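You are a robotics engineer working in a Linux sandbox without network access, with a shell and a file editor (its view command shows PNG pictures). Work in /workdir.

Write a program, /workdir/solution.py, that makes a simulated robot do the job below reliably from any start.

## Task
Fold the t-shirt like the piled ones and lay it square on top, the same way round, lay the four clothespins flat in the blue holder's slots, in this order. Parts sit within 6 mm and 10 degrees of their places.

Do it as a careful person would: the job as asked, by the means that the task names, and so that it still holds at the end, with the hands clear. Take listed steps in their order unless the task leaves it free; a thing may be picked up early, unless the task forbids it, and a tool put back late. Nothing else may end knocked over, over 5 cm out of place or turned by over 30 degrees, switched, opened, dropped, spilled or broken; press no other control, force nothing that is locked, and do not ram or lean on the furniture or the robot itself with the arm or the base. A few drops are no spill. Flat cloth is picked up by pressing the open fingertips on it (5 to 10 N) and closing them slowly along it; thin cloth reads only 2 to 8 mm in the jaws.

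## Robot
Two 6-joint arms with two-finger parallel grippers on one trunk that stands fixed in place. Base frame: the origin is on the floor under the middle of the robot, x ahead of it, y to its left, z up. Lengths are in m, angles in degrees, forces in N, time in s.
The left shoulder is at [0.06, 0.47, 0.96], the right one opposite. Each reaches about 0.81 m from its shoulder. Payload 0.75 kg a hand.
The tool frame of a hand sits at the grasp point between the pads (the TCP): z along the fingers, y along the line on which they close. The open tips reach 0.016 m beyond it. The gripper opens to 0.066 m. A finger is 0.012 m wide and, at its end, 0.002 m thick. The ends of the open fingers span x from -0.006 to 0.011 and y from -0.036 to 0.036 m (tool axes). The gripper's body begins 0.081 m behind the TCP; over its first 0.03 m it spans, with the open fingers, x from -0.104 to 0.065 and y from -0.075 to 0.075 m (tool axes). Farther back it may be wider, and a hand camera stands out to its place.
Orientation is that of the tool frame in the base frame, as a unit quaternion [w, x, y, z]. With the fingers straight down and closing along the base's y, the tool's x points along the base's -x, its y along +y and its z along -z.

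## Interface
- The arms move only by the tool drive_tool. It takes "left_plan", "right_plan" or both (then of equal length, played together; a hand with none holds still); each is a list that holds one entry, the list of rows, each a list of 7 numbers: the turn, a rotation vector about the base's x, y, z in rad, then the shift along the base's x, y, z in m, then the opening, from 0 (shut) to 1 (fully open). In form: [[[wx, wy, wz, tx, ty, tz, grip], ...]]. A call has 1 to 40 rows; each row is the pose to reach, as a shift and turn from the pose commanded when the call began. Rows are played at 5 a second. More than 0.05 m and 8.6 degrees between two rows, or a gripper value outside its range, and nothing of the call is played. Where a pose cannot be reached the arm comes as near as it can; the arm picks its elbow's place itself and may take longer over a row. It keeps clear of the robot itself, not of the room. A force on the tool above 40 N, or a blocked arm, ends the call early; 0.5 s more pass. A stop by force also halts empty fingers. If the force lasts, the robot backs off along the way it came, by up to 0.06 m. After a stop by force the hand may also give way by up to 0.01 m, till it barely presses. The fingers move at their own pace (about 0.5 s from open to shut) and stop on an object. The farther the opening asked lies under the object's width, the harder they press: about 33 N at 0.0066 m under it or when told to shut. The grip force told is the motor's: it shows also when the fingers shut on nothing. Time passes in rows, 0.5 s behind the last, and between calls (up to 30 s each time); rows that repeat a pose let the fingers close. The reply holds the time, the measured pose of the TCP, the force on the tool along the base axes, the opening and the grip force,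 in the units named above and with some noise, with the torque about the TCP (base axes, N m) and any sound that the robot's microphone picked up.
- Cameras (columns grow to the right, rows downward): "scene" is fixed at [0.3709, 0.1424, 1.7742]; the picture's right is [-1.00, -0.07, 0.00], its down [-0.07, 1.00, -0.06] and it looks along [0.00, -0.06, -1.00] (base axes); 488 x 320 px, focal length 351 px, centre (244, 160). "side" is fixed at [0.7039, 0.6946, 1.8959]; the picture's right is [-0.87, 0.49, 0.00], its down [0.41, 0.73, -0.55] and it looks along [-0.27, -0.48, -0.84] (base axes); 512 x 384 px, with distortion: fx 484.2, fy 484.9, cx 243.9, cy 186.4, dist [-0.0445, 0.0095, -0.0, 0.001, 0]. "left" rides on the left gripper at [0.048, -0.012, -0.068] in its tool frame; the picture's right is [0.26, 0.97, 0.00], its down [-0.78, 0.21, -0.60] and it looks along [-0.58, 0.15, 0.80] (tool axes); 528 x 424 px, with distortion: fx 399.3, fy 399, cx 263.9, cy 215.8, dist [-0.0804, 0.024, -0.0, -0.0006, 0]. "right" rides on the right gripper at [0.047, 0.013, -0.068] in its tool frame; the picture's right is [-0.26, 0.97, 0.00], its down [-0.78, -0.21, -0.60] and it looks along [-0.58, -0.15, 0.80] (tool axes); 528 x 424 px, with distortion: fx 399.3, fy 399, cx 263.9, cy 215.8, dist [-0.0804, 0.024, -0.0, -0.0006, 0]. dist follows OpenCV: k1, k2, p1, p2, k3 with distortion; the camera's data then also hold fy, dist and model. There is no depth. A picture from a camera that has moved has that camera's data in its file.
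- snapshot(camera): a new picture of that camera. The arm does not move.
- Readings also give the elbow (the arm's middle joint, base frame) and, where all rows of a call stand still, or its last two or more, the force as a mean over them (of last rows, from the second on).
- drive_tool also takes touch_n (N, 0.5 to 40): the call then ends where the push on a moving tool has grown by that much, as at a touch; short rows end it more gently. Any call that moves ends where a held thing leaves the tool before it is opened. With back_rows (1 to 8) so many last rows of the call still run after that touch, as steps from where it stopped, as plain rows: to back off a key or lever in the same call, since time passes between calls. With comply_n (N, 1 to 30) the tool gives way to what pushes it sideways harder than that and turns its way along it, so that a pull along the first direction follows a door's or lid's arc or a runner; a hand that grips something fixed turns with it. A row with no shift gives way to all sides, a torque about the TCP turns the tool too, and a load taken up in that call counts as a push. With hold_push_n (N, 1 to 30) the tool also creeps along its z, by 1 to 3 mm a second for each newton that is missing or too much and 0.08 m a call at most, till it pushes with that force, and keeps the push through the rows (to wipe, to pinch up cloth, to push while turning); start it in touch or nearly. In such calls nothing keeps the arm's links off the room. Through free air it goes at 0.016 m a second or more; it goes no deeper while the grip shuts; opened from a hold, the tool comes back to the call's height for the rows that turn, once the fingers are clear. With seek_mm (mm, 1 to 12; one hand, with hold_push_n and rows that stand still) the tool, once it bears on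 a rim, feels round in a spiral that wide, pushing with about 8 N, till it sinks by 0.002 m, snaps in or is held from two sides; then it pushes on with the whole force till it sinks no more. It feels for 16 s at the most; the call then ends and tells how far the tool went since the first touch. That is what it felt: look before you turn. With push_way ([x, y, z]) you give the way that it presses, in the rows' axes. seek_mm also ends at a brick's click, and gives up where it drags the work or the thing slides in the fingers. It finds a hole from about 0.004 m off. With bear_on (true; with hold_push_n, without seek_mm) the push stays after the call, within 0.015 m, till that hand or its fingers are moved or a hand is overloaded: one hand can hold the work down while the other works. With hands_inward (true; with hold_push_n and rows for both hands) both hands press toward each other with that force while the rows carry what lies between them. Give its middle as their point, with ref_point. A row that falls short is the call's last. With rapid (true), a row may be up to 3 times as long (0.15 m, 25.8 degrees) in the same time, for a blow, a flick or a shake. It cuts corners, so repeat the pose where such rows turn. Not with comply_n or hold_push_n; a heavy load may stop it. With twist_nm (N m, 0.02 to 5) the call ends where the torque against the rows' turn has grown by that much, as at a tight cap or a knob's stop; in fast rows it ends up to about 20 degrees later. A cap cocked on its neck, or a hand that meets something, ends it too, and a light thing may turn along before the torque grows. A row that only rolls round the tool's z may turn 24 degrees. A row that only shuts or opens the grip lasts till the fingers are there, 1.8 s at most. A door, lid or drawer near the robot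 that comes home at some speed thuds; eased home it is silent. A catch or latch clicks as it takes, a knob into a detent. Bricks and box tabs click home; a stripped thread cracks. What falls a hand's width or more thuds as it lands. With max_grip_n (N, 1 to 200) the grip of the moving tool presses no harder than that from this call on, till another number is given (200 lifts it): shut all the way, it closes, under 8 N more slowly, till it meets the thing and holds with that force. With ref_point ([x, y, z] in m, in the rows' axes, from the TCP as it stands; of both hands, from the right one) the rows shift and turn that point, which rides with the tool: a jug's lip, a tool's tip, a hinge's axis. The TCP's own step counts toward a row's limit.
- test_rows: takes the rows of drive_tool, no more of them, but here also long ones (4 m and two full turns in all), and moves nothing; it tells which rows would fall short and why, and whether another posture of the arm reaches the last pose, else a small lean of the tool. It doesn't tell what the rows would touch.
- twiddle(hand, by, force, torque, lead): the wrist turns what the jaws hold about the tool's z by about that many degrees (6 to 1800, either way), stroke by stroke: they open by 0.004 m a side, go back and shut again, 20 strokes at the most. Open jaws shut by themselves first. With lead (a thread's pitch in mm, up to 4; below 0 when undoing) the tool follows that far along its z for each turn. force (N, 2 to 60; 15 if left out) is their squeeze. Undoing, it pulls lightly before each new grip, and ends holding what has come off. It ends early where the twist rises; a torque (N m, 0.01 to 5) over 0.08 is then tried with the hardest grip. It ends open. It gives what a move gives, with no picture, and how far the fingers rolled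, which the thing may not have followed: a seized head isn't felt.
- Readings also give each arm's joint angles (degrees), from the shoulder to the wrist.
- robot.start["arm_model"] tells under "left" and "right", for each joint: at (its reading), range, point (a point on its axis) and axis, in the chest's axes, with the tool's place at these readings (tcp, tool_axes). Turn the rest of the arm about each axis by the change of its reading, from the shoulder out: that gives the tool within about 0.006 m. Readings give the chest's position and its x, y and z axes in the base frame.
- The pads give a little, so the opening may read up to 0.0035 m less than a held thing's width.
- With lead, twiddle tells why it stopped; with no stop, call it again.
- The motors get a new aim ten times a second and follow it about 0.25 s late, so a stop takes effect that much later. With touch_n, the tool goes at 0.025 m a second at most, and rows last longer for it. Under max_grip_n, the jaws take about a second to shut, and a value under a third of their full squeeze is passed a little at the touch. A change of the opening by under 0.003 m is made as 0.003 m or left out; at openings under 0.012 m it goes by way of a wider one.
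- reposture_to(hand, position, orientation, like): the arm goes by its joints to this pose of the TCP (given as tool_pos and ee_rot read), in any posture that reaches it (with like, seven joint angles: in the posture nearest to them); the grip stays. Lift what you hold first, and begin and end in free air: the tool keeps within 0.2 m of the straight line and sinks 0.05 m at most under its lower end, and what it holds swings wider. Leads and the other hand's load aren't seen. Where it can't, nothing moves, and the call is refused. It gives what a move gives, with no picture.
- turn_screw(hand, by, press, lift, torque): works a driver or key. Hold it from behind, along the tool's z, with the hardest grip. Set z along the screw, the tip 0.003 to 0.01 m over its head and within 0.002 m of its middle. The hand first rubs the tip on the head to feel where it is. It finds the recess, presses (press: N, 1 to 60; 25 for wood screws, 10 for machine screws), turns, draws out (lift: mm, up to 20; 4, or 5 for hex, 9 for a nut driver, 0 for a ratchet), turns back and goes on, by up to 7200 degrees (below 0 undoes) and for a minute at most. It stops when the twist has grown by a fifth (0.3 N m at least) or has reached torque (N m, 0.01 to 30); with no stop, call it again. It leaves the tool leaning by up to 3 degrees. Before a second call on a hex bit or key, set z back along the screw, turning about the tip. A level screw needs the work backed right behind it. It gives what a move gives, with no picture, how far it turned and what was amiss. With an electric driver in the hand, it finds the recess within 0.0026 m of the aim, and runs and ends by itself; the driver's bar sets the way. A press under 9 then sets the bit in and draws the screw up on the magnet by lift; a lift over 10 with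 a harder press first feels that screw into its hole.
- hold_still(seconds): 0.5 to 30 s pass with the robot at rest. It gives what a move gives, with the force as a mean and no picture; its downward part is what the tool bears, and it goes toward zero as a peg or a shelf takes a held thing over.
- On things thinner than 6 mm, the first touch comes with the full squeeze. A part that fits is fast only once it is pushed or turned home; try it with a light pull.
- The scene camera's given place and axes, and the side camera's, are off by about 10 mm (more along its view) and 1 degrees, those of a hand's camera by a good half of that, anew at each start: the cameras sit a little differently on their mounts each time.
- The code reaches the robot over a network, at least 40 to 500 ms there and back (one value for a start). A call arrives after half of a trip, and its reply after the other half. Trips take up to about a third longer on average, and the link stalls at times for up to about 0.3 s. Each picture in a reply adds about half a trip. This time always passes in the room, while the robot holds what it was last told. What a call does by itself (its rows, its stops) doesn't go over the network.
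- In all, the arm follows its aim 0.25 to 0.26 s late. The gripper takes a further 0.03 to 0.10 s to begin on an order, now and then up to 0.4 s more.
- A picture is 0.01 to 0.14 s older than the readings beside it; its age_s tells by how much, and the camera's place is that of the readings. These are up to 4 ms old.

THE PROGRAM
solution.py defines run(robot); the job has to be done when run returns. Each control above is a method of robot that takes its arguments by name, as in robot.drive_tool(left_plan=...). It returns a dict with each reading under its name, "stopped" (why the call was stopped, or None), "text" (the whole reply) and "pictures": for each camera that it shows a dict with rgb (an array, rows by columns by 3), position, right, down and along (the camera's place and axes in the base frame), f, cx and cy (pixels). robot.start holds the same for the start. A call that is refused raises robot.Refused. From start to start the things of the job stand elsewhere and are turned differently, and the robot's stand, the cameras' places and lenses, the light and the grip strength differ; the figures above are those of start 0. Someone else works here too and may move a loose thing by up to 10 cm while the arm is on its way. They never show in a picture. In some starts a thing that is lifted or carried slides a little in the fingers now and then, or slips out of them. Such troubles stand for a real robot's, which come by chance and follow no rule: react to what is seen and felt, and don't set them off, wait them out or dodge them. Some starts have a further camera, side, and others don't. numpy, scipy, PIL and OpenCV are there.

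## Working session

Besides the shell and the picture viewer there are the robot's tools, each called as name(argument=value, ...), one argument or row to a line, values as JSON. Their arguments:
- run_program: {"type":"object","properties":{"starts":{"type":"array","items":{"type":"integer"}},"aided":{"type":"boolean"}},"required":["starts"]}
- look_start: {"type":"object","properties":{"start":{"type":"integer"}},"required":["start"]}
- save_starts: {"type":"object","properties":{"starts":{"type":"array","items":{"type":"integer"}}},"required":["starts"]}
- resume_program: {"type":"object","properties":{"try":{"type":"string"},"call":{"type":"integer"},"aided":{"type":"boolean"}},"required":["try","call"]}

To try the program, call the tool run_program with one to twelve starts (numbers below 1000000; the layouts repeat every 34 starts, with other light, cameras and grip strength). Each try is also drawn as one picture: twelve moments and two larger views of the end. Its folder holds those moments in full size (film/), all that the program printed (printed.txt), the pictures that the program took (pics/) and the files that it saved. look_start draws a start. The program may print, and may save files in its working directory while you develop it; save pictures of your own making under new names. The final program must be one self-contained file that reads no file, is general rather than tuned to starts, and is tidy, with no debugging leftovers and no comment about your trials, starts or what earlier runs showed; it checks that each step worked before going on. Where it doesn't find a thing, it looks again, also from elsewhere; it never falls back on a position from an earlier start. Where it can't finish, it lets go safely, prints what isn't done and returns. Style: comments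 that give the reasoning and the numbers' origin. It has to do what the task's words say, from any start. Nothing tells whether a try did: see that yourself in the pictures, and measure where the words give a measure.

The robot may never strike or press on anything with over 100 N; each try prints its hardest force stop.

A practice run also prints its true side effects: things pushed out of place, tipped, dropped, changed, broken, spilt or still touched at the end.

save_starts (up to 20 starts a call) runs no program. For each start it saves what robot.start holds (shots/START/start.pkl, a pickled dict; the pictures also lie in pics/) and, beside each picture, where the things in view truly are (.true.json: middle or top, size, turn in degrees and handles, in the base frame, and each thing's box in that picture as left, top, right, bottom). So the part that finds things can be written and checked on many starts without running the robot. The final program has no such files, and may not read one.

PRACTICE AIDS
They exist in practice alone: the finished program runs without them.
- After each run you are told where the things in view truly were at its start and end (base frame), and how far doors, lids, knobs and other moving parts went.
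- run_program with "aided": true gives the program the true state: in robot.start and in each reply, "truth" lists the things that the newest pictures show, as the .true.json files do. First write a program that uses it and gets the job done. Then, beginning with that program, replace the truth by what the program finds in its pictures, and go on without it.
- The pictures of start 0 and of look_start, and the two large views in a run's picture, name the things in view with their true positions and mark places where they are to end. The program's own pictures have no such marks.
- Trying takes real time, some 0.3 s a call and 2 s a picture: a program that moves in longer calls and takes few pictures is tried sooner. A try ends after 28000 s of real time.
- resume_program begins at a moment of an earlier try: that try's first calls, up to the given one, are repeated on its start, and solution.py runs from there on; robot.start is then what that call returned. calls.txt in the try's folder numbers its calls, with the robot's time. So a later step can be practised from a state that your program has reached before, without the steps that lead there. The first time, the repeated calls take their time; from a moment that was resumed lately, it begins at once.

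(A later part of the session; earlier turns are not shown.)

```bash
cd /workdir && cat dev/f1_geom.py dev/f2_cam.py
```

```text
from collections import namedtuple
from functools import cached_property
from itertools import product

import cv2
import numpy as np
from scipy.optimize import least_squares
from scipy.spatial.transform import Rotation

# ---------------------------------------------------------------- geometry
# Metres throughout. Headings and leans are in degrees, joint angles in radians.

TABLE = 0.74                                  # height of the table top
UP = np.array([0.0, 0.0, 1.0])
DOWN = np.diag([-1.0, 1.0, -1.0])             # tool axes, fingers down and closing along y
TIP = np.array([0.003, 0.0, 0.016])           # middle of the fingers' ends, tool frame
FULL_GAP = 0.066


class Unfinished(Exception):
    """A step that could not be done."""


def unit(heading):
    """Level unit vector with this heading."""
    return np.array([np.cos(np.radians(heading)), np.sin(np.radians(heading)), 0.0])


def heading_of(v):
    return float(np.degrees(np.arctan2(v[1], v[0])))


def wrap(angle, period=360.0):
    return (angle + period / 2) % period - period / 2


def turn(rotvec):
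    return Rotation.from_rotvec(rotvec).as_matrix()


def rotvec(R):
    return Rotation.from_matrix(R).as_rotvec()


def about_y(a):
    return np.array([[np.cos(a), 0, np.sin(a)], [0, 1, 0], [-np.sin(a), 0, np.cos(a)]])


def about_z(a):
    return np.array([[np.cos(a), -np.sin(a), 0], [np.sin(a), np.cos(a), 0], [0, 0, 1]])


def tipped(lean, toward):
    """The turn that swings downward fingers by `lean` toward a heading."""
    return turn(unit(toward - 90) * np.radians(lean))


def tool_axes(yaw, lean=0.0, toward=None):
    """Fingers down, the camera facing `yaw`, the jaws closing across it; then leaned."""
    return tipped(lean, yaw if toward is None else toward) @ about_z(np.radians(yaw)) @ DOWN


def blend(R0, R1, share):
    return turn(rotvec(R1 @ R0.T) * share) @ R0


class Frame:
    """A place on the table: u runs along its heading, v to the left of that."""

    def __init__(self, x, y, yaw):
        self.origin, self.yaw = np.array([x, y, TABLE]), yaw
        self.u, self.v = unit(yaw), unit(yaw + 90)

    def __call__(self, u, v, height=0.0):
        return self.origin + u * self.u + v * self.v + height * UP

    def local(self, points):
        return (np.asarray(points) - self.origin) @ np.stack([self.u, self.v], 1)

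    def grid(self, half, step, height=0.0):
        """A level square of points round the origin: rows along u, columns along v."""
        line = np.arange(-round(half / step), round(half / step) + 1) * step
        return self(line[:, None, None], line[:, None], height)

    def shifted(self, u, v, yaw=0.0):
        return frame_at(self(u, v), self.yaw + yaw)


def frame_at(point, yaw):
    return Frame(point[0], point[1], yaw)


def between(a, b, share):
    return frame_at(a.origin + (b.origin - a.origin) * share, a.yaw + wrap(b.yaw - a.yaw) * share)


def apart(a, b):
    """Distance of two points as seen from above."""
    return float(np.hypot(a[0] - b[0], a[1] - b[1]))


def nearest(frames, point, within):
    frame = min(frames, key=lambda frame: apart(frame.origin, point), default=None)
    return frame if frame and apart(frame.origin, point) < within else None


def signed_distance(points, polygon):
    """Distance of 2-D points from an anticlockwise polygon, negative inside."""
    side = np.roll(polygon, -1, 0) - polygon
    to = points[:, None] - polygon
    off = to - np.clip((to * side).sum(-1) / (side * side).sum(-1), 0, 1)[..., None] * side
    size = np.linalg.norm(off, axis=-1)
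    each, k = np.arange(len(points)), size.argmin(1)
    return size[each, k] * np.sign(side[k, 1] * off[each, k, 0] - side[k, 0] * off[each, k, 1])


def box(length, width):
    """An anticlockwise rectangle about the origin."""
    return np.array([[1, -1], [1, 1], [-1, 1], [-1, -1]]) * [length / 2, width / 2]


def hull(points):
    """The anticlockwise convex polygon round points, as seen from above."""
    return cv2.convexHull(np.array(points, np.float32)[:, :2].copy())[:, 0].astype(float)


def mirrored(half):
    """An anticlockwise polygon from its left half, given from back to front."""
    return np.array([(u, -v) for u, v in half] + [(u, v) for u, v in half[::-1] if v])


def robust_fit(misses, doubt, scales):
    """Least squares whose misses count less beyond each scale in turn; `doubt` holds the unknowns near 0."""
    x, doubt = np.zeros(len(doubt)), np.asarray(doubt)
    for scale in scales:
        for _ in range(4):
            miss = misses(x)
            slope = np.stack([misses(x + step) - miss for step in np.eye(len(x)) * 1e-5], 1) / 1e-5
            weight = 1 / (1 + (miss / scale) ** 2) / scale ** 2
            x = x - np.linalg.solve(slope.T @ (slope * weight[:, None]) + np.diag(doubt ** -2.0),
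                                    slope.T @ (weight * miss) + x / doubt ** 2)
    return x
# ---------------------------------------------------------------- pictures

class Picture:
    """An image with its lens and the camera's place and axes (right, down, along)."""

    def __init__(self, data):
        self.rgb = data["rgb"]
        self.K = np.array([[data["f"], 0, data["cx"]], [0, data.get("fy", data["f"]), data["cy"]], [0, 0, 1]])
        self.dist = np.array(data.get("dist", np.zeros(5)), float)
        self.place = np.array(data["position"], float)
        self.axes = Rotation.from_matrix(np.stack([data["right"], data["down"], data["along"]], 1)).as_matrix()
        self.hidden = np.zeros(self.rgb.shape[:2], bool)       # what the fingers cover

    def rays(self, pixels):
        """Rays through pixels, in the camera's own axes."""
        if not len(pixels):
            return np.zeros((0, 3))
        flat = cv2.undistortPoints(np.asarray(pixels, float).reshape(-1, 1, 2), self.K, self.dist).reshape(-1, 2)
        return np.c_[flat, np.ones(len(flat))]

    def pixels(self, points):
        seen = (np.asarray(points) - self.place) @ self.axes
        depth = np.maximum(seen[..., 2], 1e-3)
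        x, y = seen[..., 0] / depth, seen[..., 1] / depth
        k1, k2, p1, p2, k3 = self.dist
        r2 = np.minimum(x * x + y * y, 1.5)            # the polynomial folds back far outside the frame
        gain = 1 + k1 * r2 + k2 * r2 ** 2 + k3 * r2 ** 3
        x, y = (x * gain + 2 * p1 * x * y + p2 * (r2 + 2 * x * x),
                y * gain + 2 * p2 * x * y + p1 * (r2 + 2 * y * y))
        return np.clip(np.stack([x, y], -1) * self.K.diagonal()[:2] + self.K[:2, 2], -1e4, 1e4)

    def on_plane(self, pixels, z):
        return meet_plane(self.place, self.rays(pixels) @ self.axes.T, z)

    def sample(self, image, points):
        """What an image of this picture's size shows at a grid of points; 0 outside it."""
        at = self.pixels(points).astype(np.float32)
        return cv2.remap(image.astype(np.float32), at[..., 0], at[..., 1], cv2.INTER_LINEAR)

    def without(self, frame, polygon, height):
        """This picture, with an upright prism in it counted as hidden."""
        corners = self.pixels(np.array([frame(u, v, h) for u, v in polygon for h in (0, height)]))
        mask = cv2.fillConvexPoly(np.zeros(self.hidden.shape, np.uint8), cv2.convexHull(corners.astype(np.int32)), 1)
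        self.hidden = self.hidden | grown(mask, 9)
        return self

    @cached_property
    def kinds(self):
        """Masks of cloth, holder, wood and bare table.

        Ratios of colours keep their values in shadow. In redness, cloth gives over 0.15, the table
        under 0.03 and a pin 0.06 to 0.1 more than the table round it. Only the holder is more blue
        than red; where it glares, it is still 0.15 bluer than the table.
        """
        r, g, b = cv2.split(cv2.GaussianBlur(self.rgb.astype(np.float32), (0, 0), 0.8))
        redness, blueness = (r - g) / (r + g + 30), (b - r) / (b + r + 30)
        cloth, table = (redness > 0.125) & (r > 50), (redness < 0.07) & (g > 50) & (blueness < 0.05)
        usual_red, usual_blue = (np.median(tint[table]) if table.any() else 0.0 for tint in (redness, blueness))
        holder = opened((blueness > 0.05) | ((blueness > usual_blue + 0.15) & (b > 90)), 3)
        holder = ~opened(~holder, 51)                          # with the pins that lie in it
        table &= ~holder
        around = cv2.morphologyEx(cv2.blur(redness, (5, 5)), cv2.MORPH_OPEN, np.ones((71, 71)))    # wider than a pin
        wood = (redness > np.clip(around, usual_red - 0.04, usual_red) + 0.042) & (r > 25)
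        wood &= ~grown(opened(redness > 0.17, 9), 9)           # cloth, with its blurred edge
        kinds = {"cloth": cloth, "holder": holder, "wood": wood, "table": table}
        return {kind: opened(mask, 3) & ~self.hidden for kind, mask in kinds.items()}

    def rim(self, kind):
        """Pixels along the line where a kind of thing meets bare table."""
        by_table = grown(self.kinds["table"], 7)
        by_table[:2], by_table[-2:], by_table[:, :2], by_table[:, -2:] = 0, 0, 0, 0
        found = [np.zeros((0, 2))]
        for contour in contours(self.kinds[kind], 150):
            along = np.roll(contour, -3, 0) - np.roll(contour, 3, 0)
            along = along / np.maximum(np.linalg.norm(along, axis=1), 1e-6)[:, None]
            # A contour runs through a thing's last pixels, about half a pixel inside its edge.
            edge = contour + 0.4 * np.c_[-along[:, 1], along[:, 0]]
            found.append(edge[by_table[contour[:, 1], contour[:, 0]]])
        return np.concatenate(found)

    def cloth_edge(self, near, inward, height):
        """The point on a line through `near` where bare table gives way to cloth, or None if that does not show."""
        line, u = frame_at(near, inward), np.arange(-0.035, 0.035, 0.0005)
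        points = line(u[:, None, None], np.linspace(-0.006, 0.006, 7)[:, None], height)
        cloth, table = (self.sample(self.kinds[kind], points).mean(1) > 0.5 for kind in ("cloth", "table"))
        first = cloth.argmax()
        if cloth[first] and table[max(first - 24, 0):first].any():     # up to 12 mm of deep shadow may lie between
            return line(u[first], 0)


def meet_plane(place, rays, z):
    return place + rays * ((z - place[2]) / np.minimum(rays[:, 2], -1e-3))[:, None]


def grown(mask, size):
    return cv2.dilate(mask.astype(np.uint8), np.ones((size, size), np.uint8)) > 0


def opened(mask, size):
    return cv2.morphologyEx(mask.astype(np.uint8), cv2.MORPH_OPEN, np.ones((size, size), np.uint8)) > 0


def contours(mask, least_area):
    found = cv2.findContours(mask.astype(np.uint8), cv2.RETR_EXTERNAL, cv2.CHAIN_APPROX_NONE)[0]
    return [contour[:, 0] for contour in found if cv2.contourArea(contour) > least_area]


def thinned(points, most):
    return points[np.linspace(0, len(points) - 1, min(most, len(points))).astype(int)]


# The last 30 mm of a finger as the hand camera sees it (tool frame, y counted from the pad).
FINGER = np.array([[0.0134, 0.0144, -0.014], [0.008, -0.0002, 0.016],
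                   [-0.0021, -0.0003, 0.016], [-0.0125, 0.0023, -0.014]])


def finger_mask(picture, mount, gap):
    """The pixels that the fingers cover: their edges run on straight to the picture's border."""
    mask = np.zeros(picture.rgb.shape[:2], np.uint8)
    for side in (-1, 1):
        seen = ((FINGER + [0, gap / 2, 0]) * [1, side, 1] - mount[0]) @ mount[1]
        corners = picture.pixels(picture.place + seen @ picture.axes.T)
        corners[[0, 3]] += 12 * (corners[[0, 3]] - corners[[1, 2]])
        cv2.fillPoly(mask, [corners.astype(np.int32)], 1)
    return grown(mask, 9)


def fit_mount(picture, place, axes, gap):
    """The hand camera's true place and axes in the tool frame, from the dark fingers' outline.

    Also gives how many outline pixels lie within 1.5 px of the fitted fingers.
    """
    value = cv2.GaussianBlur(picture.rgb.max(2).astype(np.float32), (0, 0), 0.8)
    high, low = cv2.dilate(value, np.ones((9, 9))), cv2.erode(value, np.ones((9, 9)))
    dark = (value < 75) | ((high - low > 70) & (value < (high + low) / 2) & (low < 60))
    rim = np.concatenate(contours(opened(dark, 3), 3000) + [np.zeros((0, 2), int)])
    rim = rim[(high[rim[:, 1], rim[:, 0]] > 110) & (rim.min(1) > 3) & (rim[:, 0] < value.shape[1] - 4)]
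    if len(rim) < 100:
        return place, axes, 0
    seen, focal = picture.rays(rim)[:, :2], picture.K[0, 0]

    def view(x, points):
        p = (points - place - x[:3]) @ turn(x[3:]) @ axes
        return p[:, :2] / p[:, 2:]

    def misses(x, seen):
        both = np.array([signed_distance(seen, view(x, (FINGER + [0, gap / 2, 0]) * [1, s, 1])[::-s])
                         for s in (-1, 1)])
        return both[abs(both).argmin(0), np.arange(len(seen))] * focal

    x = np.zeros(6)
    for gate, scale in ((60, 10), (25, 5), (10, 2), (4, 1)):
        tips = view(x, np.array([[0, -gap / 2, TIP[2]], [0, gap / 2, TIP[2]]]))
        near = np.linalg.norm(seen[:, None] - tips, axis=-1).min(1) * focal < 85
        used = seen[near & (abs(misses(x, seen)) < gate)]
        # Two fingertips fix the camera's place far better than its turn, which is held back.
        x = least_squares(lambda x: np.r_[misses(x, used), x[:3] / 0.005, x[3:] / 0.003], x,
                          loss="soft_l1", f_scale=scale, x_scale=0.005).x
    return place + x[:3], turn(x[3:]) @ axes, int((abs(misses(x, used)) < 1.5).sum())
```

```bash
cd /workdir && cat dev/f3_arm.py dev/f4_calib.py
```

```text
# ---------------------------------------------------------------- arms

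# Both arms, from robot.start["arm_model"]: the shoulder turns and pitches, the elbow
# pitches, the wrist rolls, pitches and rolls. The rolls of the left arm are mirrored.
SHOULDER = {"left": np.array([0.06, 0.47, 0.96]), "right": np.array([0.06, -0.47, 0.96])}
MIRROR = {"left": -1.0, "right": 1.0}
UPPER_ARM, FOREARM, HAND = np.array([0.06, 0.0, 0.3]), 0.3, 0.2
SHOULDER_STOP, ROLL_STOP = np.radians([70, 175])
# By test_rows, the gripper's body (0.09 behind the fingertips) meets the trunk if its middle comes nearer than this x.
TRUNK = 0.24


def forward(side, q):
    """Fingertip and tool axes at six joint angles."""
    m = MIRROR[side]
    upper = about_z(m * q[0]) @ about_y(q[1])
    fore = upper @ about_y(q[2])
    R = fore @ about_z(m * q[3]) @ about_y(q[4]) @ about_z(m * q[5])
    return SHOULDER[side] + upper @ UPPER_ARM + fore[:, 2] * FOREARM + R @ (TIP + HAND * UP), R


def inverse(side, tip, R, near):
    """Joint angles for a pose, with the elbow up and the wrist's two rolls close to those of `near`."""
    m = MIRROR[side]
    wrist = tip - R @ (TIP + HAND * UP) - SHOULDER[side]
    swing, out = np.arctan2(wrist[1], wrist[0]), np.hypot(wrist[0], wrist[1])
    a, b, crook = np.linalg.norm(UPPER_ARM), FOREARM, np.arctan2(UPPER_ARM[0], UPPER_ARM[2])
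    bend = np.arccos(np.clip((wrist @ wrist - a * a - b * b) / (2 * a * b), -1, 1))
    pitch = np.arctan2(out, wrist[2]) - np.arctan2(b * np.sin(bend), a + b * np.cos(bend)) - crook
    W = (about_z(swing) @ about_y(pitch + bend + crook) @ about_z(m * near[3])).T @ R
    # With the wrist straight to within a few degrees the pose says nothing of the forearm's roll: it stays.
    x, y = W[:2, 2]
    roll = np.arctan2(2 * x * y, x * x - y * y + max(0.06 ** 2 - x * x - y * y, 0)) / 2
    W = about_z(roll).T @ W
    nod = np.arctan2(W[0, 2], W[2, 2])
    W = about_y(nod).T @ W
    last = near[5] + wrap(m * np.arctan2(W[1, 0], W[0, 0]) - near[5], 2 * np.pi)
    return np.array([m * swing, pitch, bend + crook, near[3] + m * roll, nod, last])


# Friction makes each joint stop short of its command by about this much, in the way it last moved.
DEAD_BAND = np.radians([0.35, 0.58, 0.42, 0.22, 0.22, 0.35])
ROW_STEP, ROW_TURN = 0.036, 6.5        # leaves room under drive_tool's 0.05 m and 8.6 degrees for the above


class Arm:
    """One arm, moved in true fingertip poses: its joints' errors and friction are allowed for."""

    def __init__(self, robot, side, reading):
        self.robot, self.side = robot, side
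        self.reading = reading         # the newest readings, shared by both arms
        self.grip = float(np.clip(self.gap / FULL_GAP, 0, 1))
        self.offsets = np.zeros(6)     # true minus read joint angles
        self.shift = np.zeros(3)       # true minus told place of the shoulder
        self.slack = np.zeros(6)       # how far each joint's command is ahead of the joint
        self.mount = None              # the hand camera's place and axes in the tool frame, once calibrated

    @property
    def gap(self):
        return self.reading[self.side + "_finger_gap"]

    @property
    def force(self):
        return np.array(self.reading[self.side + "_contact_force"])

    def read_pose(self):
        w, x, y, z = self.reading[self.side + "_ee_rot"]
        R = Rotation.from_quat([x, y, z, w]).as_matrix()
        return np.array(self.reading[self.side + "_tool_pos"]) + R @ TIP, R

    @property
    def joints(self):
        told = np.radians(self.reading[self.side + "_joint angles"])[[0, 1, 3, 4, 5, 6]]
        return inverse(self.side, *self.read_pose(), told)      # finer than the told angles

    def pose_at(self, q):
        """The true pose at read joint angles."""
        tip, R = forward(self.side, q + self.offsets)
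        return tip + self.shift, R

    def joints_at(self, tip, R, near):
        return inverse(self.side, tip - self.shift, R, near + self.offsets) - self.offsets

    @property
    def tip(self):
        return self.pose_at(self.joints)[0]

    @property
    def axes(self):
        return self.pose_at(self.joints)[1]

    def away(self, point):
        """The heading from the shoulder to a point."""
        return heading_of(point - SHOULDER[self.side])

    def distance(self, point):
        return apart(point, SHOULDER[self.side])

    def easy_yaw(self, point, yaw):
        """Of `yaw` and its opposite, the one that keeps the last joint far from its stops."""
        return self.away(point) + wrap(yaw - self.away(point), 180)

    def spare(self, tip, R):
        """How far a pose is from the arm's limits: the full stretch, low down the shoulder's stop, and the trunk."""
        wrist = tip - R @ (TIP + HAND * UP) - SHOULDER[self.side] - self.shift
        out, height = np.hypot(wrist[..., 0], wrist[..., 1]), wrist[..., 2]
        elbow = about_y(SHOULDER_STOP + self.offsets[1]) @ UPPER_ARM
        low = elbow[0] + np.sqrt(np.maximum(FOREARM ** 2 - (height - elbow[2]) ** 2, 0)) - 0.004 - out
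        high = np.linalg.norm(UPPER_ARM) + FOREARM - 0.008 - np.hypot(out, height)
        return np.minimum(np.where(height < 0.09, low, high), tip[..., 0] - 0.09 * R[0, 2] - TRUNK)

    def first_reachable(self, poses, margin=0.015):
        """The first of some poses with this much to spare, else the one with the most."""
        return max(poses, key=lambda pose: min(self.spare(*pose), margin))

    def reaching(self, tip, R):
        """This pose, its fingers swung as little as it takes toward the slant that reaches farthest out, or in."""
        farthest = tipped(64, self.away(tip) if tip[0] > TRUNK + 0.06 or self.distance(tip) > 0.58 else 180) @ -UP
        axis = np.cross(R[:, 2], farthest)
        swing = axis / max(np.linalg.norm(axis), 1e-9) * np.arctan2(np.linalg.norm(axis), R[:, 2] @ farthest)
        return self.first_reachable([(tip, turn(swing * share) @ R) for share in np.linspace(0, 1, 65)], 0.012)

    def rows_for(self, poses, grips):
        """drive_tool's rows for true poses; the joint commands and slack that they end on; where each joint last turned."""
        q, slack, rows = self.joints, self.slack, []
        tip0, R0 = forward(self.side, q + slack)
        last, last_R, turned_at = tip0 - R0 @ TIP, R0, q
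        for pose, opening in zip(poses, grips):
            goal = self.joints_at(*pose, q)
            ahead = np.where(abs(goal - q) > np.radians(0.04), np.sign(goal - q) * DEAD_BAND, slack)
            turned_at = np.where(ahead * slack <= 0, q, turned_at)
            q, slack = goal, ahead
            tip, R = forward(self.side, q + slack)
            # Where friction or a joint's stop asks for more than one row may do, later rows catch up.
            step, swing = tip - R @ TIP - last, rotvec(R @ last_R.T)
            last = last + step * min(1, 0.048 / max(np.linalg.norm(step), 1e-9))
            last_R = turn(swing * min(1, np.radians(8.3) / max(np.linalg.norm(swing), 1e-9))) @ last_R
            rows.append([*rotvec(last_R @ R0.T), *(last - tip0 + R0 @ TIP), opening])
        return rows, (q + slack, slack, turned_at)

    def note_slack(self, command, slack, turned_at):
        """A joint that has clearly moved on trails by its whole dead band; any other by what is left over."""
        moving = (self.joints - turned_at) * np.sign(slack) > np.radians(0.3)
        self.slack = np.where(moving, slack, np.clip(command - self.joints, -DEAD_BAND, DEAD_BAND))

    def send(self, rows, **options):
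        return play({self: rows}, **options)

    def move(self, way, grip=None, pace=1.0, **options):
        return move({self: way}, grip, pace, **options)

    def set_gap(self, gap, **options):
        """Open or shut the jaws where they are. A call may end early as cloth shifts in them, so it is repeated."""
        for _ in range(3):
            if self.send([[0] * 6 + [min(gap / FULL_GAP, 1)]] * 2, **options):
                break

    def lower(self, tip, R, heights):
        """Down to these heights over a pose, a call each: every step takes out the last one's error
        without a joint having to turn back."""
        for height in heights:
            self.move([(tip + UP * height, R)])

    def travel(self, tip, R, grip=None):
        """Through free air by the joints, which keeps the wrist's rolls off their stops, and not lower than need be."""
        # Of the wrist's two postures, the one that nods forward leads on to far and high poses without a half turn.
        postures = [self.joints_at(tip, R, np.radians([0, 0, 0, roll, 0, 0])) for roll in (0, 50, -50)]
        start, goal = self.joints, max(postures, key=lambda q: q[4] > 0 and abs(q[5]) < ROLL_STOP)
        way, floor = [], min(self.tip[2], tip[2])
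        for share in np.linspace(0, 1, int(np.degrees(abs(goal - start)).max() / 12) + 2)[1:]:
            point, axes = self.pose_at(start + (goal - start) * share)
            way.append((np.r_[point[:2], max(point[2], floor)], axes))
        return self.move(way, grip)

    def rise(self, height):
        """Straight up to at least this height over the table."""
        tip = np.r_[self.tip[:2], TABLE + height]
        if tip[2] > self.tip[2] + 0.005:
            self.move([self.reaching(tip, self.axes)])

    def park(self):
        """Out of the other arm's way and of the cameras' view."""
        self.rise(0.14)
        self.travel(SHOULDER[self.side] + [0.26, -0.02 * MIRROR[self.side], 0.06], tool_axes(0), 1.0)

    def look(self):
        """A new picture from the hand camera, placed where the camera truly is."""
        self.reading.update(self.robot.snapshot(camera=self.side))
        picture = Picture(self.reading["pictures"][self.side])
        tip, R = self.read_pose()
        picture.side, picture.joints, picture.gap = self.side, self.joints, self.gap
        picture.given_mount = R.T @ (picture.place - tip) + TIP, R.T @ picture.axes
        if self.mount:
            picture.place, picture.axes = self.camera_at(picture.joints)
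            picture.hidden = finger_mask(picture, self.mount, self.gap)
        return picture

    def camera_at(self, q):
        tip, R = self.pose_at(q)
        return tip + R @ (self.mount[0] - TIP), R @ self.mount[1]

    def view(self, spot, distance, yaw, lean=-15, grip=1.0):
        """A picture that shows a spot from this distance, in the part that the open fingers leave free.

        The spot lies 25 degrees off the fingers' way, so a lean of -25 looks straight down.
        """
        camera = self.mount[0] - TIP if self.mount else np.array([0.045, 0.012 * MIRROR[self.side], -0.084])
        sight = camera + ([0.006, 0, 0] - camera) * distance / 0.093       # between the fingertips, just short of them
        choice = [tipped(more, self.away(spot)) @ tool_axes(yaw, lean) for more in sorted(range(-30, 61, 2), key=abs)]
        self.travel(*self.first_reachable([(spot - R @ sight, R) for R in choice], 0.02), grip)
        return self.look()


def play(plans, **options):
    """Play each arm's rows of turn, shift and opening together. True if they ran to their end."""
    lead = next(iter(plans))
    lead.reading.update(lead.robot.drive_tool(
        **{arm.side + "_plan": [np.array(rows, float).tolist()] for arm, rows in plans.items()}, **options))
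    for arm, rows in plans.items():
        arm.grip = float(rows[-1][6])
        if lead.reading["stopped"]:
            arm.slack = np.zeros(6)    # a stop sets the command to where the tool got
    return not lead.reading["stopped"]


def move(ways, grip=None, pace=1.0, **options):
    """Take arms through poses (tip, axes) in step and in straight lines; the opening goes evenly to `grip`."""
    poses = {arm: [(arm.tip, arm.axes)] for arm in ways}
    for goals in zip(*ways.values()):
        legs = [(arm, *poses[arm][-1], *goal) for arm, goal in zip(ways, goals)]
        n = 1
        for _, tip0, R0, tip, R in legs:
            swing = np.linalg.norm(rotvec(R @ R0.T))
            rows = max((np.linalg.norm(tip - tip0) + TIP[2] * swing) / ROW_STEP, np.degrees(swing) / ROW_TURN)
            n = max(n, int(rows / pace) + 1)
        for arm, tip0, R0, tip, R in legs:
            poses[arm] += [(tip0 + (tip - tip0) * k / n, blend(R0, R, k / n)) for k in range(1, n + 1)]
    count = len(next(iter(poses.values())))
    grips = {arm: np.linspace(arm.grip, arm.grip if grip is None else grip, count) for arm in ways}
    for first in range(1, count, 40):
        plans = {arm: arm.rows_for(poses[arm][first:first + 40], grips[arm][first:]) for arm in ways}
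        if not play({arm: rows for arm, (rows, _) in plans.items()}, **options):
            return False
        for arm, (_, end) in plans.items():
            arm.note_slack(*end)
    return True
# ---------------------------------------------------------------- the flat shirt, and calibration on it

# Half the outline of the flat shirt as (u from the hem, v from its middle line), measured in the
# hand camera's pictures: hem corner, armpit, the cuff's two ends, shoulder, collar, nape.
SHIRT = mirrored([(0.0, 0.166), (0.265, 0.166), (0.250, 0.204), (0.342, 0.261), (0.3995, 0.163),
                  (0.438, 0.067), (0.449, 0.054), (0.436, 0.026), (0.434, 0.0)])
RIM = 0.003                            # height of the flat shirt's rim

# What is expected of each unknown: six joint offsets, the hand camera's turn about the fingertips,
# and the fingertip's error at HOME. The readings are good to a few millimetres there, whatever the offsets.
ARM_DOUBT = np.r_[np.radians([0.8, 0.6, 0.7, 2.5, 2.5, 2.5, 0.4, 0.4, 0.05]), 0.0025, 0.0015, 0.0025]
HOME = inverse("right", np.array([0.48, -0.42, 0.78]), DOWN, np.zeros(6))


def calibrate(arms, pictures, shirt):
    """Fit the arms' errors, and the shirt's place, to hand pictures of the flat shirt.

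    The offsets, a few degrees at the wrist, hardly change during a job, so one fit serves all of it.
    Returns the shirt's frame and each picture's median miss.
    """
    mounts = {arm: max((fit_mount(p, *p.given_mount, p.gap) for p in pictures if p.side == arm.side),
                       key=lambda fitted: fitted[2]) for arm in arms}
    by_side = {arm.side: arm for arm in arms}
    for p in pictures:
        p.hidden = finger_mask(p, mounts[by_side[p.side]], p.gap)
    rims = [p.rays(thinned(p.rim("cloth"), 80)) for p in pictures]

    def misses(x):
        """Sets the arms' errors. For each picture, how far its rim then lies off the outline, as an angle."""
        for arm, own in zip(arms, x[3:].reshape(len(arms), -1)):
            arm.offsets, tilt = own[:6], turn(own[6:9])
            arm.shift = own[9:] + forward(arm.side, HOME)[0] - forward(arm.side, HOME + arm.offsets)[0]
            arm.mount = TIP + tilt @ (mounts[arm][0] - TIP), tilt @ mounts[arm][1]
        frame, found = shirt.shifted(x[0], x[1], np.degrees(x[2])), []
        for p, rays in zip(pictures, rims):
            place, axes = by_side[p.side].camera_at(p.joints)
            points = meet_plane(place, rays @ axes.T, TABLE + RIM)
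            found.append(signed_distance(frame.local(points), SHIRT) / np.linalg.norm(points - place, axis=1))
        return found

    doubt = np.concatenate([[0.05, 0.05, 0.1]] + [ARM_DOUBT] * len(arms))
    x = robust_fit(lambda x: np.concatenate(misses(x)), doubt, (0.1, 0.05, 0.025, 0.012, 0.008))
    return shirt.shifted(x[0], x[1], np.degrees(x[2])), [np.median(abs(miss)) for miss in misses(x) if len(miss)]
```

```bash
cd /workdir && cat dev/f5_find.py dev/f6_survey.py
```

```text
# ---------------------------------------------------------------- finding things

# Lengths and widths, measured in the hand camera's pictures. A pin's and a slot's u runs along
# them, the holder's across its slots, and the pile's toward the collars.
PIN, PIN_TOP = box(0.084, 0.016), 0.016
HOLDER, HOLDER_TOP = box(0.132, 0.106), 0.013
SLOT_PITCH, SLOT_FLOOR = 0.032, 0.006       # a slot leaves a pin 3 mm of play on every side
PILE = mirrored([(-0.112, 0.0), (-0.109, 0.06), (-0.102, 0.082), (-0.09, 0.088), (0.0, 0.0915), (0.088, 0.09),
                 (0.099, 0.065), (0.109, 0.048), (0.098, 0.02), (0.096, 0.0)])
PILE_TOP, PILE_RIM = 0.042, 0.03       # its height, and that of the upper shirt's rounded edge
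WORKSPACE, WORKSPACE_HALF = Frame(0.5, 0.1, 0), 0.65       # a square that holds all the table within reach


def match_shape(inside, outside, area, step, polygon, band, yaws):
    """How well a shape fits at each cell of a map round the frame `area`, and at each yaw.

    The score is the mean of `inside` within the shape plus that of `outside` in a band round it.
    Returns a function that gives the best frame and its score, and then strikes that place out.
    """
    plain = Frame(0, 0, 0)
    cells = plain.grid(np.linalg.norm(polygon, axis=1).max() + band + step, step)
    scores = []
    for yaw in yaws:
        off = signed_distance(Frame(0, 0, yaw).local(cells.reshape(-1, 3)), polygon).reshape(len(cells), -1)
        parts = (inside, off <= 0), (outside, (off > band / 3) & (off <= band))
        scores.append(sum(cv2.filter2D(image, -1, (part / part.sum()).astype(np.float32),
                                       borderType=cv2.BORDER_CONSTANT) for image, part in parts))
    best, which = np.max(scores, 0), np.argmax(scores, 0)
    places = area.grid(len(best) // 2 * step, step)

    def next_best():
        cell = np.unravel_index(best.argmax(), best.shape)
        frame, score = frame_at(places[cell], area.yaw + yaws[which[cell]]), float(best[cell])
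        best[(abs(frame.local(places)) < abs(polygon).max(0) * 1.5).all(-1)] = -1
        return frame, score

    return next_best


def evidence(pictures, kind, points):
    """A map that is 1 where the pictures show a kind of thing, -1 on bare table and 0 where neither is seen."""
    maps = [p.sample(p.kinds[kind] * 1.0 - (p.kinds["table"] & ~p.kinds[kind]), points) for p in pictures]
    return np.sum(maps, 0) / np.maximum(np.sum(np.abs(maps), 0), 1)


def fit_outline(pictures, kind, frame, polygon, heights, gate=0.025, reach=1.0, stretch=(0.0, 0.0)):
    """Move a frame till an upright prism in it has the outline that the pictures show within `reach` of it.

    `stretch` is the share by which the prism's length and width may differ. The frame that is returned
    has the fitted `outline`, and as `support` the length of it that is seen to fit to 4 mm.
    """
    rim = np.concatenate([[p.on_plane(p.rim(kind), TABLE + h) for h in heights] for p in pictures], 1)
    rim = rim[:, np.linalg.norm(frame.local(rim[0]), axis=1) < reach]

    def moved(x):
        fitted = frame.shifted(x[0], x[1], np.degrees(x[2]))
        fitted.outline = polygon * (1 + x[3:])
        return fitted

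    def misses(fitted, rim):
        return np.min([signed_distance(fitted.local(level), fitted.outline) for level in rim], 0)

    rim = rim[:, abs(misses(moved(np.zeros(5)), rim)) < gate]
    used = rim[:, thinned(np.arange(rim.shape[1]), 250)]
    doubt = np.r_[gate, gate, 0.15, np.maximum(stretch, 1e-4)]
    fitted = moved(robust_fit(lambda x: misses(moved(x), used), doubt, (gate * 0.6, gate * 0.25, 0.003)))
    fitting = rim[0, abs(misses(fitted, rim)) < 0.004]
    fitted.support = len(np.unique((fitting // 0.005), axis=0)) * 0.004    # a line runs about 4 mm through a 5 mm cell
    return fitted


def locate(pictures, kind, polygon, height, yaws, least, step=0.006, ignored=None):
    """The frame where a shape fits the pictures best, or None if its score is under `least`.

    A shape in full view scores 2. `ignored` is the frame of a flat shirt that is left out of the search.
    """
    points = WORKSPACE.grid(WORKSPACE_HALF, step, height)
    seen = evidence(pictures, kind, points)
    if ignored:
        seen[signed_distance(ignored.local(points.reshape(-1, 3)), SHIRT).reshape(seen.shape) < 0.02] = -1
    frame, score = match_shape(seen, -seen, WORKSPACE, step, polygon, 5 * step, yaws)()
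    return frame if score > least else None


def find_shirt(pictures):
    """The flat shirt's frame, at the middle of its hem and pointing to its collar, or None."""
    middle = np.array([0.22, 0.0])
    if frame := locate(pictures, "cloth", SHIRT - middle, RIM, range(-45, 46, 5), 0.8, 0.008):
        return fit_outline(pictures, "cloth", frame, SHIRT - middle, [RIM]).shifted(*-middle)


def find_pile(pictures, shirt):
    """The pile's rough frame, which may be the wrong way round, or None."""
    return locate(pictures, "cloth", PILE, PILE_RIM, range(-90, 90, 5), 1.45, ignored=shirt)


def find_holder(pictures):
    """The holder's frame, or None."""
    if frame := locate(pictures, "holder", HOLDER, 0.008, range(-90, 90, 6), 1.1, 0.004):
        return fit_outline(pictures, "holder", frame, HOLDER, [0.001, HOLDER_TOP])


def slots_of(holder):
    return [holder.shifted(SLOT_PITCH * k, 0, 90) for k in (-1.5, -0.5, 0.5, 1.5)]


def measure_pin(picture, pin, height):
    """The middle and axis of the wood round a frame, or None unless that has a pin's size."""
    step, length = 0.0005, np.ptp(PIN[:, 0])
    for _ in range(4):
        wood = picture.sample(picture.kinds["wood"], pin.grid(0.065, step, height + PIN_TOP / 2)) > 0.5
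        line = np.linspace(-0.065, 0.065, len(wood))
        wood[:, abs(line) > 0.0155] = False
        rows = np.flatnonzero(wood.any(1))
        rows = max(np.split(rows, np.flatnonzero(np.diff(rows) * step > 0.004) + 1), key=len)
        if wood[rows].sum() * step ** 2 < 0.0006:              # half of what a pin covers
            return None
        # Seen at a slant, an end's top or foot stands out beyond its place at half height.
        ends = line[rows[[0, -1]]]
        slant = abs(ends - pin.local(picture.place)[0]) / (picture.place[2] - TABLE - height)
        ends = ends + slant * [PIN_TOP / 2, -PIN_TOP / 2]
        if ends[1] - ends[0] > length + 0.008:                 # a neighbour touches one end: go by the other
            ends = ends[0] + [0, length] if -ends[0] < ends[1] else ends[1] - [length, 0]
            rows = rows[(line[rows] > ends[0] + 0.004) & (line[rows] < ends[1] - 0.004)]
        low, high = line[wood[rows].argmax(1)], -line[wood[rows, ::-1].argmax(1)]
        # Medians over each half are not misled by the end of a neighbour.
        back, front = (np.median(half) for half in np.array_split((low + high) / 2, 2))
        pin = pin.shifted(ends.mean(), (back + front) / 2, np.degrees(np.arctan2(front - back, length / 2)))
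    straight = np.percentile(abs(low + high) / 2, 65) < 0.0025
    whole = abs(line[rows[[0, -1]]]).max() < 0.055 and len(rows) * step > length - 0.012
    return pin if straight and whole and 0.01 < np.median(high - low) < 0.029 else None


def find_pins(picture, near, half, height=0.0):
    """Frames of the pins that show whole within `half` of a point, lying `height` above the table."""
    area, kinds = frame_at(near, 0), picture.kinds
    wood, clear = (picture.sample(mask, area.grid(half, 0.002, height + PIN_TOP / 2))
                   for mask in (kinds["wood"], grown(kinds["table"] | kinds["holder"], 5) & ~kinds["wood"]))
    next_best, pins = match_shape(wood, clear, area, 0.002, PIN, 0.014, range(-90, 90, 6)), []
    while (match := next_best())[1] > 1.25:
        pin = measure_pin(picture, match[0], height)
        if pin and not nearest(pins, pin.origin, 0.018):
            pins.append(pin)
    return pins
# ---------------------------------------------------------------- the survey

# Views of the flat shirt as (u, v, distance, yaw, lean). They differ widely in the wrist's three
# angles, which is what tells the joints' offsets apart.
SHIRT_VIEWS = {
    "left": [(0.2, 0, 0.42, -15, -10), (0.25, 0.1, 0.3, -60, 0), (0.1, -0.05, 0.3, -90, -20),
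             (0.3, -0.17, 0.25, -20, 20), (0.28, 0.1, 0.3, 60, 0), (0.02, 0.12, 0.2, 80, -10)],
    "right": [(0.2, -0.1, 0.45, 45, 10), (0.3, -0.2, 0.3, 40, 25), (0.2, -0.1, 0.45, 80, 10),
              (0.05, -0.12, 0.3, 130, 0), (0.02, -0.16, 0.2, 50, 0)]}

# Views that between them cover the table on the shirt's right, as (u, v, yaw).
TABLE_VIEWS = [(0.02, -0.3, 10), (0.3, -0.45, 20), (0.02, -0.48, 0), (0.2, -0.28, 40), (0.25, -0.55, -10),
               (0.05, -0.4, 90), (0.15, -0.55, 90), (0.2, -0.4, -40), (0.1, -0.12, 60), (-0.08, -0.36, 45)]


def survey_shirt(robot, left, right):
    """Find the flat shirt and calibrate both arms on it. Returns its frame."""
    right.park()
    left.park()
    pictures = [Picture(robot.snapshot(camera="scene")["pictures"]["scene"])]
    for spot in ([0.45, 0.3], [0.5, 0.0], [0.65, 0.45], None):
        if shirt := find_shirt(pictures):
            break
        if spot is None:
            raise Unfinished("no flat shirt found")
        pictures.append(left.view(np.array([*spot, TABLE]), 0.45, -30, 0))
    pictures = []
    for arm in (right, left):
        pictures += [arm.view(shirt(u, v), *how) for u, v, *how in SHIRT_VIEWS[arm.side]]
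        arm.park()
    shirt, misses = calibrate([left, right], pictures, shirt)
    if np.median(misses) > 0.008:      # a good fit leaves about 0.002 rad
        raise Unfinished("the shirt's outline does not fit the pictures")
    return shirt


def scan(right, shirt):
    """Look at the table from one place after another. Yields all pictures so far after each."""
    pictures = []
    for u, v, yaw in TABLE_VIEWS:
        right.rise(0.14)
        pictures.append(right.view(shirt(u, v), 0.4, yaw, -8))
        yield pictures


def pins_in(pictures):
    """All pins that the pictures show, each as the newest picture has it."""
    pins = []
    for picture in pictures[::-1]:
        if not hasattr(picture, "pins"):
            picture.pins = find_pins(picture, picture.on_plane([[264, 170]], TABLE)[0], 0.32)
        pins += [pin for pin in picture.pins if not nearest(pins, pin.origin, 0.018)]
    return pins


class Scene:
    """Where the things were last seen: the flat shirt, the pile, the holder and the pins outside it."""

    def __init__(self, right, shirt):
        self.right, self.shirt, self.pile = right, shirt, None
        for pictures in scan(right, shirt):
            self.pile = self.pile or find_pile(pictures, shirt)
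            self.holder, self.loose = find_holder(pictures), pins_in(pictures)
            if self.pile and self.holder and len(self.loose) >= 4:
                break
        if not self.pile or not self.holder:
            raise Unfinished("the pile or the holder was not found")
        self.measure_pile()

    def measure_pile(self, heights=(PILE_RIM,)):
        """Fit the pile's frame to two views of it. The edges that face away from the camera show best."""
        self.right.rise(0.16)
        pictures = [self.right.view(self.pile(-0.04, 0, PILE_TOP), 0.36, self.pile.yaw + yaw, -20) for yaw in (0, 75)]
        self.pile = fit_outline(pictures, "cloth", self.pile, PILE, heights, gate=0.04)
        return self.pile
```

```bash
cd /workdir && cat dev/f8_pins.py dev/dbg.py
```

```text
# ---------------------------------------------------------------- pins

PIN_GRIP = 0.008                       # fingertips over a pin's underside: they hold its upper half
PIN_OPENING = 0.03                     # 7 mm to spare on either side of a pin
PIN_FORCE = 15                         # half the full squeeze: ample for a few grams, and a pin's jaws stay shut
OVER_RIBS = HOLDER_TOP + 0.005         # fingertips that open below the holder's top wedge in the slot
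PIN_REACH = 0.64                       # farther from a shoulder, the fingers lean too much to take a pin squarely


def clearance(pin, polygons, half=0.042):
    """How far a pin's axis stays outside all of some convex polygons."""
    points = np.array([pin(u, 0)[:2] for u in (-half, 0, half)])
    return min((signed_distance(points, polygon).min() for polygon in polygons), default=1.0)


def footprint(*things):
    """The convex polygon round some things, each a frame and an outline in it."""
    return hull([frame(u, v) for frame, polygon in things for u, v in polygon])


def holds_pin(arm):
    return 0.007 < arm.gap < 0.021


class Pins:
    """The work on the clothespins. The right arm does it; the left one brings in those that lie too far for it."""

    def __init__(self, left, right, scene):
        self.left, self.right, self.scene = left, right, scene
        self.missed = []               # where a pick has failed
        self.things = [(scene.shirt, SHIRT), (scene.holder, HOLDER), (scene.pile, PILE)]
        # Whatever lies between things that stand on the table is table too.
        self.table = footprint(*self.things, *((pin, PIN) for pin in scene.loose))

    def off_holder(self, pin):
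        return signed_distance(self.scene.holder.local([pin.origin]), HOLDER)[0]

    def trouble(self, pin):
        """Pins near the holder go first, and pins that could not be picked last."""
        return self.off_holder(pin) + sum(apart(pin.origin, other.origin) < 0.018 for other in self.missed)

    def arm_for(self, pin):
        return self.left if self.right.distance(pin.origin) > max(PIN_REACH, self.left.distance(pin.origin)) else self.right

    def look(self, arm, place, height=0.0):
        """A close picture of a pin or a slot. Both are seen the same way, so that the errors cancel."""
        arm.rise(0.12)
        return arm.view(place(0, 0, height), 0.23, arm.easy_yaw(place.origin, place.yaw))

    def note_loose(self, picture, near):
        """Bring the list of loose pins up to date with a picture."""
        seen = [pin for pin in find_pins(picture, near, 0.14) if self.off_holder(pin) > 0.005]
        self.scene.loose = seen + [pin for pin in self.scene.loose
                                   if not nearest(seen, pin.origin, 0.018) and apart(pin.origin, near) > 0.018]

    def search(self, count):
        """Look over the table till this many loose pins are known."""
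        for pictures in scan(self.right, self.scene.shirt):
            self.scene.holder = find_holder(pictures) or self.scene.holder
            self.scene.loose = [pin for pin in pins_in(pictures) if self.off_holder(pin) > 0.005]
            if len(self.scene.loose) >= count:
                return

    def pick(self, arm, pin, height=0.0):
        """Lift the pin at or near a frame. Returns how it lies in the hand, or None if it was not got."""
        for _ in range(3):
            picture = self.look(arm, pin, height)
            self.note_loose(picture, pin.origin)
            seen = nearest(find_pins(picture, pin.origin, 0.08, height), pin.origin, 0.025)
            if not seen:
                return None
            shift, pin = apart(seen.origin, pin.origin), seen
            if shift < 0.012:
                break
        yaw = arm.easy_yaw(pin.origin, pin.yaw)
        tip, R = arm.reaching(pin(0, 0, height + PIN_GRIP), tool_axes(yaw))
        arm.move([(tip + UP * 0.05, R)], PIN_OPENING / FULL_GAP)
        arm.lower(tip, R, [0.028, 0.014, 0.005, 0.0])
        if arm.tip[2] < tip[2] + 0.005:                        # else a finger stands on something
            arm.set_gap(0, max_grip_n=PIN_FORCE)
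        ahead = (pin.origin - arm.tip) @ unit(yaw)             # sideways, the jaws centre it
        lean = np.degrees(np.arctan2(arm.axes[:, 2] @ unit(yaw), -arm.axes[2, 2]))
        arm.rise(0.05)
        if not holds_pin(arm):
            arm.set_gap(PIN_OPENING)
            self.missed.append(pin)
            return None
        self.scene.loose = [other for other in self.scene.loose if apart(other.origin, pin.origin) > 0.018]
        return ahead, lean

    def put(self, arm, grip, place, height):
        """Lay the held pin at a frame, with the fingertips this high. True unless it slipped out on the way."""
        ahead, lean = grip
        yaw = arm.easy_yaw(place.origin, place.yaw)
        tip, R = arm.reaching(place(0, 0, height) - unit(yaw) * ahead, tool_axes(yaw, lean))
        # Carried low, a pin that slips does not bounce far; near the pile it has to go higher.
        clear = signed_distance(self.scene.pile.local(np.linspace(arm.tip, tip, 12)), PILE).min()
        level = 0.05 if clear > 0.07 else 0.13
        arm.rise(level)
        arm.travel(np.r_[tip[:2], TABLE + level], R)
        arm.lower(tip, R, [0.025, 0.015])
        if not holds_pin(arm):
            arm.set_gap(PIN_OPENING)
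            return False
        arm.lower(tip, R, [0.008, 0.003, 0.0])
        for higher in (0.004, 0.008, 0.012, 0.016):
            arm.set_gap(0.026)
            if arm.gap > 0.0235:
                break
            # Wider than a slot it does not open: the fingers are between the ribs, and would lift the holder.
            arm.set_gap(0, max_grip_n=PIN_FORCE)
            arm.move([(tip + UP * higher, R)])
        else:
            arm.set_gap(PIN_OPENING)
        arm.move([(arm.tip + UP * up, R) for up in (0.015, 0.05)], pace=0.5)
        return True

    def set_aside(self, pin, areas=()):
        """Move a pin to free table in the right arm's reach, out of some areas if possible."""
        arm = self.arm_for(pin)
        taken = [footprint(thing) for thing in self.things + [(other, PIN) for other in self.scene.loose if other is not pin]]
        points = self.scene.holder.grid(0.3, 0.012).reshape(-1, 3)
        spots = [frame_at(point, yaw) for point in points[signed_distance(points[:, :2], self.table) < 0] for yaw in (0, 90)
                 if point[0] > 0.26 and max(arm.distance(point), self.right.distance(point)) < PIN_REACH - 0.01]
        spots = [spot for spot in spots if clearance(spot, taken, 0.03) > 0.026]           # room for the fingers
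        spot = max(spots, key=lambda spot: min(clearance(spot, areas), 0.05) - apart(spot.origin, pin.origin) / 20, default=None)
        if not spot or arm is self.right and clearance(spot, areas) < clearance(pin, areas) + 0.01:
            return False
        if arm is self.left:
            self.right.park()
        grip = self.pick(arm, pin)
        if grip and self.put(arm, grip, spot, PIN_GRIP + 0.002):
            self.note_loose(self.look(arm, spot), spot.origin)
        if arm is self.left:
            arm.park()
        return True

    def clear_away(self, areas):
        """Move the loose pins out of some areas, as far as there is room for them elsewhere."""
        for _ in range(10):
            if len(self.scene.loose) < 4:
                self.search(4)
            in_the_way = sorted((pin for pin in self.scene.loose if clearance(pin, areas) < 0), key=lambda pin: clearance(pin, areas))
            if not any(self.set_aside(pin, areas) for pin in in_the_way):
                return

    def check_holder(self):
        """Look at the holder. Returns its empty slots, and the pins that lie on it but not in a slot."""
        for _ in range(4):
            picture = self.look(self.right, self.scene.holder.shifted(0, 0, 90), SLOT_FLOOR)
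            seen = find_holder([picture])
            if not seen:
                self.search(4)
                continue
            shift, self.scene.holder = apart(seen.origin, self.scene.holder.origin), seen
            if shift < 0.012:
                break
        else:
            raise Unfinished("the holder was not found")
        self.note_loose(picture, self.scene.holder.origin)
        astray = [pin for pin in find_pins(picture, self.scene.holder.origin, 0.11, SLOT_FLOOR) if self.off_holder(pin) < 0.005]
        empty = []
        for slot in slots_of(self.scene.holder):
            # A seated pin has 3 mm of play; the rest of these margins is for the measurement.
            astray = [pin for pin in astray if (abs(slot.local([pin(-0.03, 0), pin(0.03, 0)])) > [0.034, 0.0048]).any()]
            if picture.sample(picture.kinds["wood"], slot(np.linspace(-0.04, 0.04, 40)[:, None, None],
                                                          np.linspace(-0.006, 0.006, 7)[:, None], 0.014)).mean() < 0.1:
                empty.append(slot)
        return empty, astray

    def fill_holder(self):
        right = self.right
        for _ in range(16):
            empty, astray = self.check_holder()
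            mark(self, "holder", (self.scene.holder, empty, astray))
            if astray:
                # It goes to the nearest slot that holds no other pin.
                pin, slots = astray[0], slots_of(self.scene.holder)
                under = [slot for slot in slots if abs(slot.local(pin.origin)[1]) < 0.012]
                slot, grip = nearest(under + empty or slots, pin.origin, 1.0), self.pick(right, pin, OVER_RIBS - PIN_GRIP - 0.002)
            elif not empty:
                return
            else:
                if not self.scene.loose:
                    self.search(len(empty))
                pin = min(self.scene.loose, key=self.trouble, default=None)
                if not pin or self.arm_for(pin) is self.left and self.set_aside(pin):
                    continue
                slot, grip = empty[0], self.pick(right, pin)
            if grip:
                self.put(right, grip, slot, OVER_RIBS)
        raise Unfinished("not all clothespins lie in the holder's slots")
import pickle, time, traceback
LOG = open('log.txt', 'w')
np.set_printoptions(suppress=True, linewidth=170, precision=4, legacy='1.25')
def log(*a): print(*a, file=LOG, flush=True)
TRUTH = [None]; COUNT = [0]; JOINTS = []
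def thing(name):
    return [t for t in TRUTH[0] or [] if t['name'] == name]
def true_frame(truth):
    sh = [t for t in truth if t['name'] == 'orange t-shirt'][0]
    oc = np.array(sh['own_corners']); o = (oc[0] + oc[1]) / 2
    return Frame(o[0], o[1], heading_of(np.array(sh['neck']) - o))
def err(a, b, per=360):
    return None if a is None or b is None else (*(b.local(a.origin) * 1000).round(1).tolist(), float(round(wrap(a.yaw - b.yaw, per), 1)))
def tf(t): return Frame(*t['centre'][:2], t['yaw'])
def report(S, tag):
    sh = thing('orange t-shirt')
    if not sh: return
    sh = sh[0]
    log('>>', tag, [tuple(int(round(1000 * x)) for x in [*S.local(np.array(p)), p[2] - TABLE]) for p in sh['own_corners'] + [sh['neck']]], sh['lies_open'], round((sh['top_z'] - TABLE) * 1000))
def keep(p, tag, at=None):
    pic = dict(rgb=p.rgb, f=p.K[0, 0], fy=p.K[1, 1], cx=p.K[0, 2], cy=p.K[1, 2], dist=p.dist, position=p.place, right=p.axes[:, 0], down=p.axes[:, 1], along=p.axes[:, 2])
    pickle.dump(dict(pic=pic, truth=TRUTH[0], at=at, extra={k: v for k, v in vars(p).items() if k not in ('rgb', 'kinds', 'pins')}), open(f'{tag}.pkl', 'wb'))
    return p
def fixed(robot, cam, tag):
    if cam not in robot.start['pictures']: cam = 'scene'
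    r = robot.snapshot(camera=cam); TRUTH[0] = r.get('truth'); return keep(Picture(r['pictures'][cam]), tag)
def show(arm, tag, S=None):
    r = arm.reading; tip = arm.tip
    if S is not None: tip = np.r_[S.local(tip), tip[2] - TABLE]
    log(f"{tag} t={r['clock']} {arm.side[0]} tip={(tip*1000).round(1)} z={arm.axes[:,2].round(2)} q={np.degrees(arm.joints).round()} F={arm.force} gap={arm.gap} {(r.get('stopped') or '')[:70]}")
STAGE = ['s']
def stage(name): STAGE[0] = name; COUNT[0] = 0; log('==', name)
_look = Arm.look
def look(self):
    p = _look(self); TRUTH[0] = self.reading.get('truth'); tag = f'{STAGE[0]}{COUNT[0]}'; COUNT[0] += 1
    log('  pic', tag, self.side); return keep(p, tag, p.on_plane([[264, 130]], TABLE)[0])
Arm.look = look
_move = move
def move(ways, *a, **k):
    before = {arm: (arm.joints, arm.slack.copy(), arm.tip) for arm in ways}
    ok = _move(ways, *a, **k)
    for arm, way in ways.items():
        miss = np.linalg.norm(arm.tip - way[-1][0]); text = arm.reading['text'].split('\n')
        goal = inverse(arm.side, *way[-1], arm.joints + arm.offsets) - arm.offsets
        JOINTS.append(dict(side=arm.side, q0=before[arm][0], s0=before[arm][1], goal=goal, q=arm.joints, s=arm.slack.copy(), n=len(way), opt=k, ok=ok, d=way[-1][0] - before[arm][2], miss=arm.tip - way[-1][0], F=arm.force))
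        if miss > 0.02 or not ok: log('   SHORT', arm.side, round(miss, 3), way[-1][0].round(3), (arm.reading['stopped'] or '')[:90], [l[:5] + l[55:170] for l in text if 'short' in l][:1])
    return ok
def guarded(job):
    def run(robot):
        try: job(robot)
        except Exception as e: log(traceback.format_exc()); print('ERR', repr(e)[:200])
        pickle.dump(JOINTS, open('joints.pkl', 'wb'))
    return run
```

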